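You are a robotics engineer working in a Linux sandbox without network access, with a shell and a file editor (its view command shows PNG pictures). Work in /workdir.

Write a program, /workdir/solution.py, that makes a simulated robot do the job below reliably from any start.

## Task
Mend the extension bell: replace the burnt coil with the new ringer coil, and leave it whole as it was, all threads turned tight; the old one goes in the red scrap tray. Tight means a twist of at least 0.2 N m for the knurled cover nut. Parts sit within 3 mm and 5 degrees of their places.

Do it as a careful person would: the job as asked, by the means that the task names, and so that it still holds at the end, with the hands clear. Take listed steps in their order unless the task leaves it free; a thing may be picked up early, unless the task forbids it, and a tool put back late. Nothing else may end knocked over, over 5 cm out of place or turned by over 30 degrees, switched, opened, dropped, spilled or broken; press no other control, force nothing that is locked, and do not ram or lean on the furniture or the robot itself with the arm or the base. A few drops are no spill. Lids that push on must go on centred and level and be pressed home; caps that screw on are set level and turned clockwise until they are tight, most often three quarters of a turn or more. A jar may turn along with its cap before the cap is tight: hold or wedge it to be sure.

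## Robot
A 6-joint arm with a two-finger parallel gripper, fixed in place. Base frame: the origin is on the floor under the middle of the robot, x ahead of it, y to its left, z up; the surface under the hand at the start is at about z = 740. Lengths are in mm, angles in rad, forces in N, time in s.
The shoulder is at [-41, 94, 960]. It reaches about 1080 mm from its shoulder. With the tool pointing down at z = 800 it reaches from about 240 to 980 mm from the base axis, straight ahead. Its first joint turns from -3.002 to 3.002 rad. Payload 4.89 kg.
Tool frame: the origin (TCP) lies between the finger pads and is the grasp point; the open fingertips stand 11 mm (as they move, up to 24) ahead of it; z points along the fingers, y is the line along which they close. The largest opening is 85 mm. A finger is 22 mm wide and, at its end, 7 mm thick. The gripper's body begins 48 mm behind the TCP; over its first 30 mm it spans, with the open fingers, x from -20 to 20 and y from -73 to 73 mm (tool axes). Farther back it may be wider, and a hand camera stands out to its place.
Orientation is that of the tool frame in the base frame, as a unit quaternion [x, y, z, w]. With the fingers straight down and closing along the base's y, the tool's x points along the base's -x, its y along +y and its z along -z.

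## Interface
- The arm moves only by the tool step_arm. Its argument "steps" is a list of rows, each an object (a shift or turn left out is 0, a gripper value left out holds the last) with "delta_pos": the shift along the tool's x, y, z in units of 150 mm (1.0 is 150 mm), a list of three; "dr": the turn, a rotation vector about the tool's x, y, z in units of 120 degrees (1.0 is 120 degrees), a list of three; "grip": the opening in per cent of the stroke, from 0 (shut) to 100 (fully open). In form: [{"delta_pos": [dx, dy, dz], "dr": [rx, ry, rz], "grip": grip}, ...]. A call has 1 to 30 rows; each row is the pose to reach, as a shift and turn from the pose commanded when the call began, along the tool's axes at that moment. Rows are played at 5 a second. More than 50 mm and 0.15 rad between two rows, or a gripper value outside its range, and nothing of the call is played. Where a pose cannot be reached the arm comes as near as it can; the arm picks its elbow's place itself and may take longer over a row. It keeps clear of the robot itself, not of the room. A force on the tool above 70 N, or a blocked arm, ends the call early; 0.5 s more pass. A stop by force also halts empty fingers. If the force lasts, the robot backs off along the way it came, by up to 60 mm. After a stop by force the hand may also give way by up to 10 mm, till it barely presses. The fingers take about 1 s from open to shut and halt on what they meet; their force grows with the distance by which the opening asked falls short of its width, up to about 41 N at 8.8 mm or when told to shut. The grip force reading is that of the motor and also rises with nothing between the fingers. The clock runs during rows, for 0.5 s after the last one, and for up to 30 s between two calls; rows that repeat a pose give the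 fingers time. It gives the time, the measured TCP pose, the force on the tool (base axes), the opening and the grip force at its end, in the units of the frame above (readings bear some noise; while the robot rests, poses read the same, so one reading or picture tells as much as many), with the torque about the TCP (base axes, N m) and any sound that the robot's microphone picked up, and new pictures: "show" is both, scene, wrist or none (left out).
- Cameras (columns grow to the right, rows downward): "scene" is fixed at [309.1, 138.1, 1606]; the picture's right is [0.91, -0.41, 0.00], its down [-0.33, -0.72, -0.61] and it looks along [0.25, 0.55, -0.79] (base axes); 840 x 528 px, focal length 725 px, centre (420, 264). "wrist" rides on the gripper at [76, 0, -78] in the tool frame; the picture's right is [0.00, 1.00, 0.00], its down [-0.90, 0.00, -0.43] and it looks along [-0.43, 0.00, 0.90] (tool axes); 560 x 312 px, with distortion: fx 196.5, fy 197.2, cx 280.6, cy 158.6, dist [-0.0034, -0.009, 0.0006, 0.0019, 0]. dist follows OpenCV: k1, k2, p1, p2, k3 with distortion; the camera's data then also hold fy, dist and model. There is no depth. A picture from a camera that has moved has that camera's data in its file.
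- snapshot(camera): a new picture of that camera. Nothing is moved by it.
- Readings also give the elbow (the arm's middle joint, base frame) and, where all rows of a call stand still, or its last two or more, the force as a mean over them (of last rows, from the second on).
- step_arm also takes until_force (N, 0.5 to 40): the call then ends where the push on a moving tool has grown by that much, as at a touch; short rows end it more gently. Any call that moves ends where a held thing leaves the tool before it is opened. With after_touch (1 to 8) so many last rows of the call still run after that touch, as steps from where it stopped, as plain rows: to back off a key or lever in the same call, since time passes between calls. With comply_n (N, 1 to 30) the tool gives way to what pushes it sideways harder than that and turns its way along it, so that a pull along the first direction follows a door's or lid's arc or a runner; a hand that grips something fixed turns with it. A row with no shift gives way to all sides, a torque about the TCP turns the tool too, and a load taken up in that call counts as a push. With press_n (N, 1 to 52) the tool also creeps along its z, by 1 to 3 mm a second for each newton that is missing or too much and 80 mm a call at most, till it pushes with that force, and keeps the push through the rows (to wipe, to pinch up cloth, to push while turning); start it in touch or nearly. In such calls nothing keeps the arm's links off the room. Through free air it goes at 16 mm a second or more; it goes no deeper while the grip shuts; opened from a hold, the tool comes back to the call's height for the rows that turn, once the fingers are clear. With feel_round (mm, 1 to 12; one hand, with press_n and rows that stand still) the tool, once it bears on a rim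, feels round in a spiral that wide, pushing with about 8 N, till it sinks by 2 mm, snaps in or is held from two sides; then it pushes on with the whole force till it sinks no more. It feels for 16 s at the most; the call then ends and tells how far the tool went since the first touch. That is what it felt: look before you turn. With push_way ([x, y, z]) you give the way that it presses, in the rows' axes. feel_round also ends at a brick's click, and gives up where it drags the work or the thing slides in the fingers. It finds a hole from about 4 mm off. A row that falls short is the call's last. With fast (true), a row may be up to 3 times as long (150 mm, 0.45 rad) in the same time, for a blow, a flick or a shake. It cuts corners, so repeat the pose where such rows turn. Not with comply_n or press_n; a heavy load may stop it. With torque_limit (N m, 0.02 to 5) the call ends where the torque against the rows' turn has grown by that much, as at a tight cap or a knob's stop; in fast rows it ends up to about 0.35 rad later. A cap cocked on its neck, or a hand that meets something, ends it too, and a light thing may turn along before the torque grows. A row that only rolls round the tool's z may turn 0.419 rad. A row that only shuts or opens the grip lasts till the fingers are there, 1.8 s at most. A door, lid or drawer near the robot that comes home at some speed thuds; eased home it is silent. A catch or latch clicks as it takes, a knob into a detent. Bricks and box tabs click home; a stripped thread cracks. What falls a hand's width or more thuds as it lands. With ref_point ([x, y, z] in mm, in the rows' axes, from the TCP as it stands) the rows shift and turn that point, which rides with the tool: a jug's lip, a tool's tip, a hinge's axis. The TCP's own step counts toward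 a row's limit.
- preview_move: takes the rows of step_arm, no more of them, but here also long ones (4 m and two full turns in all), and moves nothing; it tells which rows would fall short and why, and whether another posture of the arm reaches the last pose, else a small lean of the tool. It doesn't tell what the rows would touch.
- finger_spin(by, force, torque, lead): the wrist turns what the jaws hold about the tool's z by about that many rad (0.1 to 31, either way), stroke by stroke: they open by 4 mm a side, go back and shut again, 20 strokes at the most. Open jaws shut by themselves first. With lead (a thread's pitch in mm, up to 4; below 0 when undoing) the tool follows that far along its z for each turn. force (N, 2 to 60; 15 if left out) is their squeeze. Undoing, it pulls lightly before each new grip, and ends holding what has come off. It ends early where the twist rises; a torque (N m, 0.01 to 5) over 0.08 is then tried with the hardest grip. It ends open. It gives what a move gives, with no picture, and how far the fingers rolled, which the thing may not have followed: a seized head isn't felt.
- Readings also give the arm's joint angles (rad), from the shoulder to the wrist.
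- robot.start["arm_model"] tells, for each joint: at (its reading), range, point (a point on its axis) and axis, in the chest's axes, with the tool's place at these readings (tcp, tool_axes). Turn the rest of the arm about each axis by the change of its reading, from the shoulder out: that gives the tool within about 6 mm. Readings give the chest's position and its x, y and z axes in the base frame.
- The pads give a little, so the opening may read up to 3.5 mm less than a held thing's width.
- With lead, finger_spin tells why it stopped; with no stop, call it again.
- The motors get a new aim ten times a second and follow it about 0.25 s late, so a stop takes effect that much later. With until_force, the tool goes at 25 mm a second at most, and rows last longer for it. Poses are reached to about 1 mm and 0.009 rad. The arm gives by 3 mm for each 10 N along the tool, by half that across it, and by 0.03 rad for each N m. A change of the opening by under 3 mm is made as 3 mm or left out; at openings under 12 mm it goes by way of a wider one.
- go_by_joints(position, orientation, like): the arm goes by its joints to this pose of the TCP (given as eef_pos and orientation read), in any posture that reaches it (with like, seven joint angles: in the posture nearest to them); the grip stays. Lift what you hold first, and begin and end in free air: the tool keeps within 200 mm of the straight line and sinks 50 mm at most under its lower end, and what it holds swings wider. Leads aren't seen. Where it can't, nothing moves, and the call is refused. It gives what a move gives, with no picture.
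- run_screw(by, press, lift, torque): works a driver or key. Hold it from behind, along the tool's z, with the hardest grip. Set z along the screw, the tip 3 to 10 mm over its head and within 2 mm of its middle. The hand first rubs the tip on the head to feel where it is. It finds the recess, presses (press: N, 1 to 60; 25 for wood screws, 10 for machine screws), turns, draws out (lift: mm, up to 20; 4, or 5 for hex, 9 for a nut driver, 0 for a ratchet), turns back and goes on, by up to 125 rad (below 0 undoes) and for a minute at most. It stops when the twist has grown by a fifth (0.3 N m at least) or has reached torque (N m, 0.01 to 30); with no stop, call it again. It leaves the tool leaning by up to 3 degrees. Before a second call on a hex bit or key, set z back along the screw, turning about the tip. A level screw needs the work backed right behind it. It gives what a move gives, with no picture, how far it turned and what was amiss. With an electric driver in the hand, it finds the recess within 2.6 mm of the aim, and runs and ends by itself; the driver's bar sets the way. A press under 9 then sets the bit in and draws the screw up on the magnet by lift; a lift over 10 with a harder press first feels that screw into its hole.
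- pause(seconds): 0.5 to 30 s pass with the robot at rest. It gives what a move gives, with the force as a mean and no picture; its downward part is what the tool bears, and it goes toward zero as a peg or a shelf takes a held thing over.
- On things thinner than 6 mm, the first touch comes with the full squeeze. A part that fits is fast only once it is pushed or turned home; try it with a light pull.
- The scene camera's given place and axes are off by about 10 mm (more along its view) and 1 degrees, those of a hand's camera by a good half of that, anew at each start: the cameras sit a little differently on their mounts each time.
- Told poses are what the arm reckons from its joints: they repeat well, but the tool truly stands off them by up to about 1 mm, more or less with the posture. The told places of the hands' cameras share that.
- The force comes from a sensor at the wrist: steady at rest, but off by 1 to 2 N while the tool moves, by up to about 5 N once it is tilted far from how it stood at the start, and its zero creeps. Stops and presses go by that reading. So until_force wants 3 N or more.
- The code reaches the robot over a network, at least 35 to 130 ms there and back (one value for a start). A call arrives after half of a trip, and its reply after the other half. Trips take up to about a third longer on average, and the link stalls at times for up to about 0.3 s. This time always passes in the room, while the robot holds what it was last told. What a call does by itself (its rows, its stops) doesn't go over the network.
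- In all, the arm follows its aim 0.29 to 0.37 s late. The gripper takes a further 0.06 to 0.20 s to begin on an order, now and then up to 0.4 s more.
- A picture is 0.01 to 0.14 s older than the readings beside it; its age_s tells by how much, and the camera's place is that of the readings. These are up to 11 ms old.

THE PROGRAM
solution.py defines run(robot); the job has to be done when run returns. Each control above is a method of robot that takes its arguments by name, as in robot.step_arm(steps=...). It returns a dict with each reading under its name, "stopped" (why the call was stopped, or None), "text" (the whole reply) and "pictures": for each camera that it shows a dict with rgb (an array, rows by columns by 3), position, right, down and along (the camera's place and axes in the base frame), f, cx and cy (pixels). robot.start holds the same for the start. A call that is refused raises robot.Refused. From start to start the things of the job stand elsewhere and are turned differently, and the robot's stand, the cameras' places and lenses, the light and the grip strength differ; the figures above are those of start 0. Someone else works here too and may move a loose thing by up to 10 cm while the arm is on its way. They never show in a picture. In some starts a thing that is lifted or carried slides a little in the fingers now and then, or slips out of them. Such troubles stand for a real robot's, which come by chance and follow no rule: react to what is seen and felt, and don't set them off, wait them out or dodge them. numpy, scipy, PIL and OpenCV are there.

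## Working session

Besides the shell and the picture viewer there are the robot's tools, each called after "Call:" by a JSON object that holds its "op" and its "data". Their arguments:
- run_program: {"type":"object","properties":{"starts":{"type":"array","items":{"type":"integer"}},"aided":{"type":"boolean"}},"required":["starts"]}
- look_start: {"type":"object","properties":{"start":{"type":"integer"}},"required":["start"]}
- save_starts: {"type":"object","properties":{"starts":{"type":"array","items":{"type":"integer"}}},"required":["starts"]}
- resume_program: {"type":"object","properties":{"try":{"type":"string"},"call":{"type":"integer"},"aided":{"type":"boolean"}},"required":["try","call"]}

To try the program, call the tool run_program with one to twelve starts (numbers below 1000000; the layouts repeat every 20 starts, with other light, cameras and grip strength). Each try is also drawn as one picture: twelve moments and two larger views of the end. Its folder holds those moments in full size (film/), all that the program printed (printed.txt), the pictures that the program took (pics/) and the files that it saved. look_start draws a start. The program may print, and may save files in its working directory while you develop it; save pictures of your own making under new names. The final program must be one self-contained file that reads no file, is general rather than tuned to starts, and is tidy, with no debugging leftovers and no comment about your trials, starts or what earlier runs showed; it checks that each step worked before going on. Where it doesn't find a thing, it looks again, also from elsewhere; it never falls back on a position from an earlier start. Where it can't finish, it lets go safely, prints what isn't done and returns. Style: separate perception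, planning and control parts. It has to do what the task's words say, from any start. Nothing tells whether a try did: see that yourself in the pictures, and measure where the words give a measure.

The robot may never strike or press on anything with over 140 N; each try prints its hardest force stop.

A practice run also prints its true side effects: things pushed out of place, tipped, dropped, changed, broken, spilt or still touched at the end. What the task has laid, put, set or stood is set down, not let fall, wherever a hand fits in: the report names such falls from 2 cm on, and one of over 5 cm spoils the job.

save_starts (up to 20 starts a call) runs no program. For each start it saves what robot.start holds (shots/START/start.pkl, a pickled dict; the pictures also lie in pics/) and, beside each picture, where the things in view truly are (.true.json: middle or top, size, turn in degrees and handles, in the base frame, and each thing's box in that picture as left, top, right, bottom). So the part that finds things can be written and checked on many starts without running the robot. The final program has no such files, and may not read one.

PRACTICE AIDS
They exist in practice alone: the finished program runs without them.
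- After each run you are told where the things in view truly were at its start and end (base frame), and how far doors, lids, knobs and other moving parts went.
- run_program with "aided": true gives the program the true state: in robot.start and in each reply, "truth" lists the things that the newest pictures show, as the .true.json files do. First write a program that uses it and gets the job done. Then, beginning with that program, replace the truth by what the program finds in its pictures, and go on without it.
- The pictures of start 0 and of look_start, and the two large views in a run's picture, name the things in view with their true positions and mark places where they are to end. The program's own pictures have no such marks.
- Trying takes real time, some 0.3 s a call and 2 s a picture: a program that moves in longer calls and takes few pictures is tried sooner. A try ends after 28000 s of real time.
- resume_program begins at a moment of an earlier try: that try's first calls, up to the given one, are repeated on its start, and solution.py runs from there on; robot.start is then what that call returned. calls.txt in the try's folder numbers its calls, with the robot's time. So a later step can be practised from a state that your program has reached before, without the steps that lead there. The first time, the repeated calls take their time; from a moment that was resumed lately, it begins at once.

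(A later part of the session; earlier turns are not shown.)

```bash
cd /workdir; wc -l src/*.py; cat src/a_head.py src/b_models.py
```

```text
  128 src/a_head.py
  179 src/b_models.py
  440 src/c_percept.py
  442 src/d_plan.py
  665 src/e_control.py
 1854 total
"""Mends the extension bell: swaps the burnt coil for the new one and screws the bell together again.

Lengths are in mm, angles in rad, forces in N. A pose is a 4 x 4 matrix in the robot's base frame.
"""
import itertools
import math
from dataclasses import dataclass

import cv2
import numpy as np
from scipy import ndimage
from scipy.optimize import least_squares
from scipy.spatial.transform import Rotation

TABLE = 740.0
X, Y, Z = np.eye(3)


class Trouble(Exception):
    """A step did not work, but may when it is tried again."""


class GiveUp(Exception):
    """The job cannot be finished."""


# ----------------------------------------------------------------------------------------------
# Geometry
# ----------------------------------------------------------------------------------------------

def make_pose(position=(0, 0, 0), axes=np.eye(3)):
    """One pose, or a stack of them from stacked positions or axes."""
    position, axes = np.asarray(position, float), np.asarray(axes, float)
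    pose = np.zeros(np.broadcast_shapes(position.shape[:-1], axes.shape[:-2]) + (4, 4))
    pose[..., :3, :3], pose[..., :3, 3], pose[..., 3, 3] = axes, position, 1
    return pose


def turn(rotation_vector):
    vectors = np.asarray(rotation_vector, float)
    return Rotation.from_rotvec(vectors.reshape(-1, 3)).as_matrix().reshape(vectors.shape + (3,))


def swing(start, end):
    """The least turn that takes one unit vector to another."""
    axis = np.cross(start, end)
    return turn(unit(axis) * math.atan2(np.linalg.norm(axis), start @ end))


def wrapped(angle):
    return (angle + math.pi) % (2 * math.pi) - math.pi


def pointing_down(heading):
    """Axes of the tool with its fingers down and its x axis along the heading."""
    return turn(heading * Z) @ np.diag([1.0, -1.0, -1.0])


def flat_pose(position, heading=0.0):
    return make_pose(position, turn(np.multiply.outer(heading, Z)))


def nudged(pose, change):
    """The pose shifted by change[:3] and turned about its own origin by change[3:], in base axes."""
    change = np.asarray(change, float)
    return make_pose(pose[..., :3, 3] + change[..., :3], turn(change[..., 3:]) @ pose[..., :3, :3])


def shifted(pose, shift):
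    return make_pose(pose[..., :3, 3] + shift, pose[..., :3, :3])


def half_turned(pose):
    return pose @ flat_pose(np.zeros(3), math.pi)


def inverse(pose):
    return np.linalg.inv(pose)


def place(pose, points):
    """The points, given in the frame of the pose (or of each pose), in the outer frame."""
    return np.asarray(points, float) @ np.swapaxes(pose[..., :3, :3], -1, -2) + pose[..., None, :3, 3]


def origin(pose):
    return pose[..., :3, 3]


def heading_of(pose):
    return math.atan2(pose[1, 0], pose[0, 0])


def difference(start, end):
    """The change with which nudged takes one pose to the other."""
    rotation = Rotation.from_matrix(end[:3, :3] @ start[:3, :3].T)
    return np.concatenate([origin(end) - origin(start), rotation.as_rotvec()])


def distance(a, b):
    return float(np.linalg.norm(origin(a) - origin(b)))


def unit(vectors):
    return vectors / (np.linalg.norm(vectors, axis=-1, keepdims=True) + 1e-9)


def grid(*ranges):
    return np.stack(np.meshgrid(*ranges, indexing="ij"), -1).reshape(-1, len(ranges)).astype(float)


def circle(radius, count, centre=(0, 0, 0)):
    angles = (np.arange(count) + 0.5) * 2 * math.pi / count
    return np.column_stack([np.cos(angles), np.sin(angles), 0 * angles]) * radius + centre


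def spread(length, pitch):
    """Evenly spaced coordinates over a centred length."""
    count = max(1, round(length / pitch))
    return ((np.arange(count) + 0.5) / count - 0.5) * length


def rectangle(half_x, half_y, height, pitch):
    """Points along the sides of a level, centred rectangle."""
    return np.vstack([grid((-half_x, half_x), spread(2 * half_y, pitch), (height,)),
                      grid(spread(2 * half_x, pitch), (-half_y, half_y), (height,))])


# ----------------------------------------------------------------------------------------------
# What the things look like
# ----------------------------------------------------------------------------------------------

# Lowest and highest log(R/G), log(B/G) and log(G) of each material, relative to the table's colour.
MATERIALS = {
    "wood": ((-0.04, -0.08, -0.7), (0.05, 0.06, 0.45)),
    "plate": ((-0.32, 0.29, -1.6), (-0.20, 0.45, -0.35)),
    "brass": ((-0.08, -0.90, -1.0), (0.12, -0.35, 0.55)),
    "beige": ((-0.18, 0.09, -1.3), (-0.09, 0.22, 0.60)),
    "steel": ((-0.20, 0.16, -1.1), (-0.12, 0.28, 0.75)),
    "copper": ((0.17, -1.00, -1.5), (0.65, -0.11, 0.35)),
    "black": ((-0.14, 0.10, -3.5), (0.10, 0.34, -0.9)),
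    "red": ((0.50, 0.00, -2.0), (1.30, 0.45, -0.2)),
}
COLOUR_BLUR = np.array([0.025, 0.035, 0.15], np.float32)


class Shape:
    """A thing as samples of its faces and of its edges, about its own middle.

    A row of skin holds a point and its normal. A row of edges holds a point on the border of a face,
    the border's tangent, the face's normal, the way onto the face and the next face's normal.
    Shades are the heights and radii of discs by which a round thing hides parts of itself.
    """

    def __init__(self, material, size, skin, edges, is_round=False, shades=()):
        self.material, self.size, self.is_round, self.shades = material, np.array(size, float), is_round, shades
        self.skin, self.edges = np.array(skin, float), np.array(edges, float)
        self.corners = grid(*[(-s / 2, s / 2) for s in size])
        if is_round:
            self.corners = np.vstack([circle(size[0] / 2, 12, s * size[2] / 2 * Z) for s in (-1, 1)])

    def with_hole(self, centre, radius, count=8):
        normal = np.sign(centre[2]) * Z
        rim = [(centre + radius * out, np.cross(Z, out), normal, out, normal) for out in circle(1, count)]
        self.edges = np.concatenate([self.edges, rim])
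        off_hole = np.linalg.norm(self.skin[:, 0] - centre, axis=1) > radius + 1
        self.skin = self.skin[off_hole]
        return self


def box(material, size, pitch):
    half, axes = np.array(size) / 2, np.eye(3)
    skin, edges = [], []
    for a in range(3):
        b, c = (a + 1) % 3, (a + 2) % 3
        for side, u, v in grid((-1, 1), spread(size[b], pitch), spread(size[c], pitch)):
            skin.append((side * half[a] * axes[a] + u * axes[b] + v * axes[c], side * axes[a]))
        for u, side_b, side_c in grid(spread(size[a], pitch), (-1, 1), (-1, 1)):
            one, other = side_b * axes[b], side_c * axes[c]
            point = u * axes[a] + half[b] * one + half[c] * other
            edges += [(point, axes[a], one, -other, other), (point, axes[a], other, -one, one)]
    return Shape(material, size, skin, edges)


def drum(end_radius, side_radius, low, high):
    """Skin and edges of an upright cylinder, sampled as it is seen from its +x side."""
    skin, edges = [], []
    for (end, height), out in itertools.product(((-Z, low), (Z, high)), circle(1, round(end_radius))):
        skin.append((0.65 * end_radius * out + height * Z, end))
        point, tangent = end_radius * out + height * Z, np.cross(Z, out)
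        edges.append((point, tangent, end, -out, out))
        if out[0] > 0:
            edges.append((point, tangent, out, -end, end))
    for height in spread(high - low, 5) + (low + high) / 2:
        skin += [(side_radius * out + height * Z, out) for out in circle(1, round(side_radius)) if out[0] > 0]
        edges += [(side_radius * (0.09 * X + side) + height * Z, Z, X, -side, -X) for side in (-Y, Y)]
    return np.array(skin), np.array(edges)


def bobbin(material):
    return Shape(material, (28.4, 28.4, 32), *drum(14.2, 13, -16, 16), is_round=True)


def knurled_nut():
    """A disc on a narrower boss."""
    (disc_skin, disc_edges), (boss_skin, boss_edges) = drum(12.9, 13, -3, 6.8), drum(7, 7, -8, -3)
    skin = np.vstack([disc_skin, boss_skin[boss_skin[:, 0, 2] < -3]])
    edges = np.vstack([disc_edges, boss_edges[boss_edges[:, 0, 2] < -3]])
    return Shape("steel", (25.8, 25.8, 16), skin, edges, is_round=True, shades=((-3, 12.9), (-8, 7)))


def drilled(shape, radius, places=(0,)):
    for x, side in itertools.product(places, (-1, 1)):
        shape.with_hole(x * X + side * shape.size[2] / 2 * Z, radius)
    return shape


def plate_outline():
    """The straight stretches of the base plate's upper and lower edges, in the bell's frame."""
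    edges = []
    for out, reach, length in ((X, 90, 128), (-X, 90, 128), (Y, 80, 148), (-Y, 80, 148)):
        along = np.cross(Z, out)
        for point in reach * out + np.outer(spread(length, 5), along):
            edges += [(point + 12 * Z, along, Z, -out, out), (point + 5 * Z, along, out, Z, -Z)]
    return Shape("plate", (180, 160, 24), np.zeros((0, 2, 3)), edges)


# The bell's frame lies on the table under the middle of its plate, with +y toward the gongs.
PLATE_TOP = 13.0
STUD = np.array([0, -41.0, 0])
STUD_TOP = 74.0
CORE_SPACING = 27.0
CORE_TOP = 57.0
GONGS = np.array([[-41.5, 40, 0], [41.5, 40, 0]])

# The tray's frame lies on the table under its middle.
TRAY_FLOOR = 4.0
TRAY_RIM = grid((-60, 60), (-50, 50), (25,))

PLATE = plate_outline()
COVER = box("beige", (102, 50, 49), 12).with_hole(24.5 * Z, 3.5)
YOKE = drilled(box("steel", (80, 18, 9), 8), 4.1, (-CORE_SPACING, 0, CORE_SPACING))
NUT = drilled(knurled_nut(), 3.2)
COIL = drilled(bobbin("copper"), 4.2)
BURNT_COIL = drilled(bobbin("black"), 4.2)

# Points that show a material from nearly anywhere above.
TRAY_PATTERN = {
    "red": np.vstack([rectangle(57, 47, 25, 12), rectangle(50, 38, TRAY_FLOOR, 25)]),
    "wood": np.vstack([rectangle(72, 62, 12, 20), rectangle(84, 74, 12, 30)]),
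}
BELL_PATTERN = {
    "plate": np.vstack([grid((-83, 83), spread(70, 12) - 25, (PLATE_TOP,)),
                        grid(spread(150, 15), (-74,), (PLATE_TOP,)),
                        grid((-68, -55, 55, 68), (-5,), (PLATE_TOP,))]),
    "brass": np.vstack([circle(20, 10, gong + 38 * Z) for gong in GONGS]),
    "wood": np.vstack([grid((-112, 112), spread(150, 25), (0,)), grid(spread(170, 25), (-104, 108), (0,))]),
}

# The fixed parts of the bell as points whose hull is filled up to their height.
BELL_BLOCKS = [
    grid((-90, 90), (-80, 80), (PLATE_TOP,)),
    grid((-80, 80), (-63, -20), (16,)),
    grid((-7, 7), (-7, 45), (36,)),
    circle(3.5, 8, STUD + STUD_TOP * Z),
    *[circle(3.5, 8, STUD + side * CORE_SPACING * X + CORE_TOP * Z) for side in (-1, 1)],
    *[circle(radius, 16, gong + top * Z) for gong in GONGS for radius, top in ((33, 32), (27, 41), (17, 49))],
]


def upward(shape, pose):
    """The direction, in base axes, of the face or flank of the thing that looks highest."""
    axes = pose[:3, :3].T
    if shape.is_round:
        axes = np.array([axes[2], unit(Z - axes[2] * axes[2, 2])])
    axis = axes[np.argmax(np.abs(axes[:, 2]))]
    return axis * np.sign(axis[2])


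def levelled(shape, pose):
    return make_pose(origin(pose), swing(upward(shape, pose), Z) @ pose[:3, :3])


def extent(shape, pose, direction):
    """How far the thing reaches from its middle in a direction given in base axes."""
    own = np.abs(direction @ pose[..., :3, :3])
    if shape.is_round:
        return (np.hypot(own[..., 0], own[..., 1]) * shape.size[0] + own[..., 2] * shape.size[2]) / 2
    return own @ shape.size / 2


def lowest(shape, pose):
    return pose[..., 2, 3] - extent(shape, pose, Z)


@dataclass(eq=False)
class Part:
    """A loose part of the bell, and what is known of its whereabouts."""
    name: str
    shape: Shape
    seat: np.ndarray         # its middle when fitted, in the bell's frame
    bite: float              # how far below its top the fingertips reach
    pose: np.ndarray = None  # None while it is fitted
    lost: bool = False       # it has to be searched for, near its last pose
    doubted: tuple = ()      # places where it seemed to be, but could not be taken
```

```bash
cd /workdir; cat src/c_percept.py
```

```text
# ----------------------------------------------------------------------------------------------
# Perception
# ----------------------------------------------------------------------------------------------

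# Leeways along and about x, y and z.
RESTING = (5, 5, 0.01, 1e-4, 1e-4, 0.06)
SEATED = (2, 2, 0.01, 1e-4, 1e-4, 0.035)
HELD = (1, 0.3, 0.01, 1e-4, 1e-4, 1e-4)
SLID = (4, 0.3, 4, 1e-4, 0.1, 1e-4)
RECOGNISED = 0.5


def fingertip(opening):
    """How far the fingertips stand ahead of the TCP at this opening."""
    return float(np.interp(opening, (0, 26, 41, 47, 60, 72, 85), (23.9, 23.5, 22.4, 21.3, 19, 15.8, 11)))


def finger_blocks(opening):
    """Corners of convex blocks, in the tool frame, that enclose the fingers and the palm."""
    tip, inner = fingertip(opening), opening / 2
    blocks = [grid((-20, 20), (-45, 45), (-70, -52))]
    for side in (-1, 1):
        pad = np.vstack([grid((-12, 12), (inner, inner + 9), (tip + 1,)),
                         grid((-12, 12), (inner, inner + 16), (tip - 39,))])
        link = np.vstack([grid((-15, 15), (inner + 1, inner + 21), (tip - 39,)),
                          grid((-15, 15), (inner + 37,), (tip - 56,)), grid((-20, 20), (7, 55), (-66,))])
        blocks += [pad * (1, side, 1), link * (1, side, 1)]
    return blocks


class Mount:
    """How a camera truly sits, relative to its told place."""

    def __init__(self):
        self.error = np.eye(4)


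class View:
    """One picture, free of lens distortion, with its camera's place."""

    def __init__(self, picture, mount):
        self.mount = mount
        axes = np.column_stack([picture["right"], picture["down"], picture["along"]])
        self.told = make_pose(picture["position"], Rotation.from_matrix(axes).as_matrix())
        self.lens = np.array([[picture["f"], 0, picture["cx"]],
                              [0, picture.get("fy", picture["f"]), picture["cy"]], [0, 0, 1]])
        rgb = np.asarray(picture["rgb"], np.float32)
        distortion = np.asarray(picture.get("dist", np.zeros(5)), float)
        maps = cv2.initUndistortRectifyMap(self.lens, distortion, None, self.lens, rgb.shape[1::-1], cv2.CV_32FC1)
        rgb = cv2.remap(rgb, *maps, cv2.INTER_CUBIC, borderMode=cv2.BORDER_REPLICATE).clip(0, 255)
        self.rgb = cv2.GaussianBlur(rgb, (0, 0), 0.7)
        logs = np.log(self.rgb + 4)
        colour = np.dstack([logs[..., 0] - logs[..., 1], logs[..., 2] - logs[..., 1], logs[..., 1]])
        woody = cv2.inRange(colour, (0.05, -0.5, 3.9), (0.4, -0.12, 5.5)) > 0
        self.colour = colour - np.median(colour[woody] if woody.any() else colour.reshape(-1, 3), axis=0)
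        self.clear = np.zeros(rgb.shape[:2], np.float32)
        self.clear[3:-3, 3:-3] = 1
        self.ceiling = np.zeros_like(self.clear)
        self._likeness = {}

    @property
    def pose(self):
        return self.told @ self.mount.error

    def project(self, points, poses=np.eye(4)):
        """Pixels of the points as placed by the pose, or by each pose."""
        matrix = self.lens @ (inverse(self.pose) @ poses)[..., :3, :]
        image = np.float32(points) @ np.float32(np.swapaxes(matrix[..., :3], -1, -2))
        image += np.float32(matrix[..., None, :, 3])
        return np.where(image[..., 2:] > 5, image[..., :2] / np.maximum(image[..., 2:], 5), np.float32(-99))

    def region(self, points, margin):
        """The pixels of the points' convex hull, grown or shrunk by a margin in pixels."""
        hull = cv2.convexHull(self.project(points).clip(-3000, 3000).round().astype(np.int32))
        mask = cv2.fillConvexPoly(np.zeros(self.clear.shape, np.uint8), hull, 1)
        return cv2.polylines(mask, [hull], True, int(margin > 0), 2 * abs(margin)) > 0

    def hide(self, points, margin=1):
        """Leaves the convex hull of the points out of all measurements."""
        self.clear[self.region(points, margin)] = 0

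    def roof(self, points):
        """Notes a face behind which no lower thing can be seen."""
        np.maximum(self.ceiling, points[:, 2].min() - 6, out=self.ceiling, where=self.region(points, 1))

    def sees(self, pixels, heights):
        """From 0 to 1, whether things at these heights, one for each row of pixels, are in sight."""
        return sample(self.clear, pixels) * (sample(self.ceiling, pixels) < heights[:, None])

    def likeness(self, material):
        """Per pixel, from 0 to 1, how well its colour fits the material."""
        if material not in self._likeness:
            low, high = np.float32(MATERIALS[material])
            excess = (self.colour - self.colour.clip(low, high)) / COLOUR_BLUR
            self._likeness[material] = np.exp(-0.5 * (excess ** 2).sum(-1))
        return self._likeness[material]


def sample(image, pixels):
    """The image's values at the pixels (rows x columns x 2); 0 outside it."""
    return cv2.remap(image, np.ascontiguousarray(pixels, np.float32), None, cv2.INTER_LINEAR)


def facing(shape, poses, view):
    """The poses, with round things turned toward the camera, and the camera's place in their frames."""
    eye = np.einsum("...ji,...j->...i", poses[..., :3, :3], origin(view.pose) - origin(poses))
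    if not shape.is_round:
        return poses, eye
    spin = flat_pose(np.zeros(3), np.arctan2(eye[..., 1], eye[..., 0]))
    return poses @ spin, np.stack([np.hypot(eye[..., 0], eye[..., 1]), 0 * eye[..., 0], eye[..., 2]], -1)


def faces_eye(points, normals, eye):
    """Cosine of the angle between each normal and the way to the eye."""
    return (eye @ normals.T - (points * normals).sum(1)) / np.linalg.norm(eye, axis=-1, keepdims=True)


def unshaded(shape, points, eye):
    """For each eye and point, whether no other part of the thing lies between them."""
    result = True
    for height, radius in shape.shades:
        rays = eye[:, None] - points
        share = (height - points[:, 2]) / (rays[..., 2] + 1e-6)
        result &= (share < 1e-4) | (np.linalg.norm(points[:, :2] + share[..., None] * rays[..., :2], axis=-1) > radius)
    return result


def edge_pixels(shape, poses, eye, view):
    """Per pose and edge sample: its pixel, the normal that points off its face, whether it is
    in sight, and whether it lies on the outline. A crease belongs to the face that looks higher."""
    point, tangent, face, inward, neighbour = shape.edges.transpose(1, 0, 2)
    pixels = view.project(point, poses)
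    normal = unit(view.project(point + tangent, poses) - pixels)[..., ::-1] * np.float32([1, -1])
    normal *= -np.sign(((view.project(point + inward, poses) - pixels) * normal).sum(-1, keepdims=True))
    outline = faces_eye(point, neighbour, eye) < 0.02
    higher = poses[..., 2, :3] @ (face - neighbour).T >= 0
    in_sight = (faces_eye(point, face, eye) > 0.05) & (outline | higher) & unshaded(shape, point, eye)
    in_sight &= view.sees(pixels, poses[:, 2, 3]) > 0.99
    return pixels, normal, in_sight, outline


def contrast(a, b):
    return np.linalg.norm(a - b, axis=-1) / (0.25 * (a + b).sum(-1) + 25)


def match_edges(shape, pose, view, reach):
    """Seeks each edge sample within reach pixels across its edge.

    Returns the matched samples' base frame points, their found pixels, normals and weights.
    """
    poses, eye = facing(shape, pose[None], view)
    pixels, normal, in_sight, outline = (a[0] for a in edge_pixels(shape, poses, eye, view))
    steps = np.arange(-reach - 2.5, reach + 2.6, 0.5, dtype=np.float32)
    lines = pixels[:, None] + steps[:, None] * normal[:, None]
    rgb, like = sample(view.rgb, lines), sample(view.likeness(shape.material), lines)
    slope = np.linalg.norm(rgb[:, 2:] - rgb[:, :-2], axis=-1)
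    before, here, after = slope[:, 3:-5], slope[:, 4:-4], slope[:, 5:-3]
    inside, outside = like[:, :-10], like[:, 10:]
    if shape is PLATE:
        trust = inside * sample(view.likeness("wood"), lines)[:, 10:] * outline[:, None]
    else:
        trust = (0.15 + 0.85 * inside) * (1 - 0.6 * outside * outline[:, None])
    trust *= np.minimum(contrast(rgb[:, :-10], rgb[:, 10:]) / 0.15, 1)
    trust *= (here >= before) & (here >= after) & (sample(view.clear, lines)[:, 5:-5] > 0.99)
    best = np.argmax(trust * np.sqrt(here) * np.exp(-0.7 * (steps[5:-5] / reach) ** 2), axis=1)
    pick = np.arange(len(best)), best
    bend = np.minimum(before[pick] - 2 * here[pick] + after[pick], -1e-6)
    offset = steps[5:-5][best] + 0.25 * (before[pick] - after[pick]) / bend
    keep = in_sight & (trust[pick] > 0.05)
    found = pixels + offset[:, None] * normal
    return place(poses[0], shape.edges[keep, 0]), found[keep], normal[keep], trust[pick][keep]


def edge_errors(views, matches, motion):
    """Weighted distances in pixels from the matched points, moved by motion, to their edges."""
    return np.concatenate([((view.project(points, motion) - found) * normal).sum(1) * np.sqrt(weight)
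                           for view, (points, found, normal, weight) in zip(views, matches)])


def solve(errors, start, reach):
    """The parameters, in units of their leeway, that make the errors least."""
    def residuals(x):
        return np.concatenate([errors(x) / 0.4, x])

    def jacobian(x):
        steps = 0.02 * np.eye(len(x))
        return np.column_stack([(residuals(x + step) - residuals(x - step)) / 0.04 for step in steps])

    def loss(squares):
        scale = np.full(len(squares), (0.6 * reach) ** 2)
        scale[-len(start):] = 1e9
        ratio = 1 + squares / scale
        return np.array([scale * np.log(ratio), 1 / ratio, 0 * ratio])

    return least_squares(residuals, start, jacobian, loss=loss, max_nfev=6).x


def refine(shape, pose, views, leeway, axes=np.eye(3), reaches=(6, 4, 2, 2)):
    """Fits the pose to the edges. leeway: how far it may shift along and turn about the axes."""
    def moved(x):
        change = x * leeway
        return nudged(pose, np.concatenate([axes @ change[:3], axes @ change[3:]]))

    x = np.zeros(6)
    for reach in reaches:
        matches = [match_edges(shape, moved(x), view, reach) for view in views]
        back = inverse(moved(x))
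        x = solve(lambda trial: edge_errors(views, matches, moved(trial) @ back), x, reach)
    return moved(x)


def calibrate(bell, views):
    """Fits the hand camera's mount and the bell's pose together to the outline of the plate."""
    mount = views[0].mount

    def moved(x):
        mount.error = nudged(np.eye(4), x[:6] * (6, 6, 10, 0.012, 0.012, 0.012))
        return nudged(bell, (10 * x[6], 10 * x[7], 0, 0, 0, 0.1 * x[8]))

    x = np.zeros(9)
    for reach in (16, 12, 8, 5, 3, 2, 2):
        pose = moved(x)
        matches = [match_edges(PLATE, pose, view, reach) for view in views]
        x = solve(lambda trial: edge_errors(views, matches, moved(trial) @ inverse(pose)), x, reach)
    return moved(x)


def outline_support(bell, views):
    """How many samples of the plate's outline the views bear out to within a pixel."""
    matches = [match_edges(PLATE, bell, view, 2) for view in views]
    near = [np.abs(((view.project(points) - found) * normal).sum(1)) < 1
            for view, (points, found, normal, _) in zip(views, matches)]
    return int(sum(weight[ok].sum() for (*_, weight), ok in zip(matches, near)))


def score(shape, poses, views, gap=1.5):
    """For each pose, from 0 to 1, how well the views show the thing there."""
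    total, weights = 0, 1e-6
    for view in views:
        turned, eye = facing(shape, poses, view)
        like = view.likeness(shape.material)
        point, normal = shape.skin.transpose(1, 0, 2)
        pixels = view.project(point, turned)
        area = faces_eye(point, normal, eye).clip(0) * (0.2 + (turned[:, 2, :3] @ normal.T).clip(0))
        area *= unshaded(shape, point, eye)
        seen = area * view.sees(pixels, poses[:, 2, 3])
        skin = (seen * sample(like, pixels)).sum(1) / (seen.sum(1) + 1e-6)
        pixels, across, in_sight, outline = edge_pixels(shape, turned, eye, view)
        inner, outer = pixels - gap * across, pixels + gap * across
        edge = np.minimum(contrast(sample(view.rgb, inner), sample(view.rgb, outer)) / 0.2, 1)
        edge *= (0.3 + 0.7 * sample(like, inner)) * (1 - 0.6 * sample(like, outer) * outline)
        edge = (edge * in_sight).sum(1) / (in_sight.sum(1) + 3)
        weight = (seen.sum(1) / (area.sum(1) + 1e-6)) ** 2
        total, weights = total + weight * (0.3 * skin + 0.7 * edge), weights + weight
    return total / np.maximum(weights, min(0.4 * len(views), 1.2))


def pattern_score(pattern, poses, views):
    """For each pose, from 0 to 1, how well the views show the pattern's colours there."""
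    result = 1.0
    for material, points in pattern.items():
        shown, seen = 0, 0
        for view in views:
            pixels = view.project(points, poses)
            clear = sample(view.clear, pixels)
            shown, seen = shown + (clear * sample(view.likeness(material), pixels)).sum(1), seen + clear.sum(1)
        result = result * shown / np.maximum(seen, 0.5 * len(points))
    return result ** (1 / len(pattern))


def in_batches(mark, poses, *arguments):
    return np.concatenate([mark(poses[i:i + 2000], *arguments) for i in range(0, len(poses), 2000)])


def climb(mark, seeds, leeway, axes=np.eye(3), keep=8, rounds=7):
    """Improves the best seeds by random trials. mark(poses, gap) rates poses, more sharply for a
    smaller gap. Returns the surviving poses and their marks, the best first."""
    random = np.random.default_rng(0)
    order = np.argsort(-in_batches(mark, seeds, 3.0))
    cells = [tuple(cell) for cell in np.round(origin(seeds[order[:40 * keep]]) / 15)]
    crowding = np.array([cells[:i].count(cell) for i, cell in enumerate(cells)])
    poses = seeds[order[np.flatnonzero(crowding < 8)[:keep]]]
    for step, gap in enumerate(np.linspace(3, 1.5, rounds)):
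        changes = random.normal(size=(len(poses), 24, 6)) * leeway * 0.7 ** step
        changes[:, 0] = 0
        trials = nudged(poses[:, None], changes @ np.kron(np.eye(2), axes.T))
        marks = in_batches(mark, trials.reshape(-1, 4, 4), gap).reshape(len(poses), -1)
        order = np.argsort(-marks.max(1))[:max(4, int(0.7 * len(poses)))]
        poses, marks = trials[order, marks.argmax(1)[order]], marks.max(1)[order]
    return poses, marks


def showing(views, material, points):
    """For each point, the share of the views that show the material at or near it."""
    shown, seen = 0, 0
    for view in views:
        pixels = view.project(points)
        columns, rows = np.round(pixels).astype(int).clip(0, np.array(view.clear.shape[::-1]) - 1).T
        clear = view.clear[rows, columns] * (view.ceiling[rows, columns] < points[:, 2])
        shown = shown + clear * cv2.dilate(cv2.blur(view.likeness(material), (3, 3)), np.ones((7, 7)))[rows, columns]
        seen = seen + clear
    return shown / np.maximum(seen, 1)


def square_about(centre, reach, pitch, height=TABLE):
    return grid(spread(2 * reach, pitch) + centre[0], spread(2 * reach, pitch) + centre[1], (height,))


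def seek_pattern(pattern, views, centre, reach):
    """The likeliest pose of the pattern on the table near the centre, and its score."""
    material, marks = next(iter(pattern.items()))
    points = square_about(centre, reach, 10)
    points = points[np.argsort(-showing(views, material, points + marks[0, 2] * Z))[:1500]]
    seeds = flat_pose(points[:, None], np.arange(0, 2 * math.pi, math.pi / 12)).reshape(-1, 4, 4)
    poses, scores = climb(lambda trials, _: pattern_score(pattern, trials, views), seeds,
                          np.array([8, 8, 0, 0, 0, 0.12]), keep=30)
    return poses[0], float(scores[0])


def same_spin(shape, pose, like):
    """A round thing's spin cannot be seen, so it keeps that of the other pose."""
    if not shape.is_round:
        return pose
    return make_pose(origin(pose), swing(like[:3, 2], pose[:3, 2]) @ like[:3, :3])


def locate(shape, guess, views, leeway, axes=np.eye(3)):
    """The thing's pose within about the leeway of the guess, and its score."""
    leeway = np.array(leeway, float)
    wide = leeway * (leeway > (1, 1, 1, 0.03, 0.03, 0.03))
    changes = np.random.default_rng(0).uniform(-1.5, 1.5, (300, 6)) * wide
    changes[0] = 0
    seeds = nudged(guess, changes @ np.kron(np.eye(2), axes.T))
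    poses, _ = climb(lambda trials, gap: score(shape, trials, views, gap), seeds, 0.4 * wide, axes, 4, 5)
    pose = same_spin(shape, refine(shape, poses[0], views, leeway, axes, (3, 2, 2)), guess)
    return pose, float(score(shape, pose[None], views)[0])


def seek_standing(shape, views, supports):
    """Searches for a round thing that stands on one of the support points. Returns its pose and score."""
    likely = supports[np.argsort(-showing(views, shape.material, supports + shape.size[2] * Z))[:1500]]
    poses, _ = climb(lambda trials, gap: score(shape, trials, views, gap), make_pose(likely + shape.size[2] / 2 * Z),
                     np.array([4, 4, 0, 0, 0, 0]), keep=30)
    return locate(shape, poses[0], views, RESTING)


def resting_axes(shape):
    """Orientations in which the thing may be lying, in groups that differ only in their heading."""
    if shape is NUT:
        ways = [(0 * X, 1), (40 * X, 8), (90 * X, 14), (140 * X, 8), (180 * X, 1)]
    elif shape.is_round:
        ways = [(0 * X, 1), (45 * X, 8), (90 * X, 14)]
    else:
        ways = [(0 * X, 34), (90 * X, 34)] + [(90 * Y, 18)] * (shape is COVER)
    groups = []
    for tilt, count in ways:
        headings = np.arange(count) * 2 * math.pi / count
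        half_will_do = shape is not NUT and count > 8
        groups.append(turn(np.outer(headings[:count // 2] if half_will_do else headings, Z)) @ turn(np.radians(tilt)))
    return groups


def seek(shape, views, supports, guesses, plausibility):
    """Searches for a thing lying anyhow on one of the support points, or near one of the guesses.

    Returns its pose and its score.
    """
    seeds = [np.reshape(guesses, (-1, 4, 4))]
    for group in resting_axes(shape):
        height = extent(shape, group[0], Z)
        shown = showing(views, shape.material, supports + 1.8 * height * Z)
        likely = supports[np.argsort(-shown)[:np.clip(np.sum(shown > 0.35), 80, 800)]]
        seeds.append(make_pose(likely[:, None] + height * Z, group).reshape(-1, 4, 4))

    def mark(poses, gap):
        return score(shape, poses, views, gap) * plausibility(poses)

    leeway = np.array([4, 4, 4, 0.18, 0.18, 0.12])
    poses, _ = climb(mark, np.concatenate(seeds), leeway, keep=70, rounds=9)
    poses = np.array([poses[0]] + [refine(shape, pose, views, leeway, reaches=(3, 2)) for pose in poses[:3]])
    marks = mark(poses, 1.5)
    best = np.argmax(marks + (-0.04, 0, 0, 0))
    return poses[best], float(marks[best])


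def cover_face(pose, normal, views):
    """How striped and how dark a long face of the cover looks: each from -1 to 1, 0 if unseen."""
    across = np.cross(normal, X)
    points = np.array([24.5 * normal + u * X + v * across for v in (-8, 0, 8) for u in spread(56, 2)])
    striped, dark, weights = 0.0, 0.0, 0.15
    for view in views:
        weight = unit(origin(view.pose) - place(pose, [24.5 * normal])[0]) @ pose[:3, :3] @ normal - 0.15
        pixels = view.project(points, pose).reshape(3, -1, 2)
        if weight > 0 and sample(view.clear, pixels).mean() > 0.95:
            light = sample(view.colour, pixels)[..., 2]
            ripple = np.abs(light - ndimage.uniform_filter1d(light, 4, axis=1)).mean()
            striped += weight * np.clip(ripple / 0.05 - 1, -1, 1)
            dark += weight * np.clip((-0.55 - np.percentile(light, 75)) / 0.2, -1, 1)
            weights += weight
    return np.array([striped, dark]) / weights


def settled(shape, pose, views, support):
    """The pose laid exactly on a support of that height, if it nearly rests there."""
    rest = levelled(shape, pose)
    rest = shifted(rest, (support - lowest(shape, rest)) * Z)
    change = difference(pose, rest)
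    if abs(change[2]) > 4 or np.linalg.norm(change[3:]) > 0.2:
        return pose
    rest, mark = locate(shape, rest, views, RESTING)
    return rest if mark > score(shape, pose[None], views)[0] - 0.04 else pose


def right_way_up(shape, pose, views):
    """Settles what the outline leaves open: which of the thing's like faces is its top."""
    if shape is not COVER:
        ways = np.array([pose, pose @ make_pose(axes=turn(math.pi * X))])
        return ways[np.argmax(score(shape, ways, views) if shape is NUT else ways[:, 2, 2])]
    (striped, dark) = np.array([cover_face(pose, turn(k * math.pi / 2 * X) @ Z, views) for k in range(4)]).T

    def evidence(top):
        bottom, sides = (top + 2) % 4, [(top + 1) % 4, (top + 3) % 4]
        return striped[sides].sum() - striped[top] - striped[bottom] + 2 * dark[bottom] - dark.sum()

    return pose @ make_pose(axes=turn(max(range(4), key=evidence) * math.pi / 2 * X))


def chart(views, points):
    """For each point of the table's plane (rows x columns x 3): whether it is bare table, and
    whether something stands there or hides it."""
    seen, wood, floor = np.zeros((3,) + points.shape[:2])
    for view in views:
        pixels = view.project(points.reshape(-1, 3)).reshape(points.shape[:2] + (2,))
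        clear, colour = sample(view.clear, pixels), sample(view.colour, pixels)
        seen += clear
        wood += clear * sample(view.likeness("wood"), pixels)
        floor += clear * ((colour[..., 1] < -0.1) & (colour[..., 0] < 0.2))
    return wood > 0.5 * seen - 0.1 * np.sign(seen - 0.5), wood + floor < 0.5 * seen - 0.1
```

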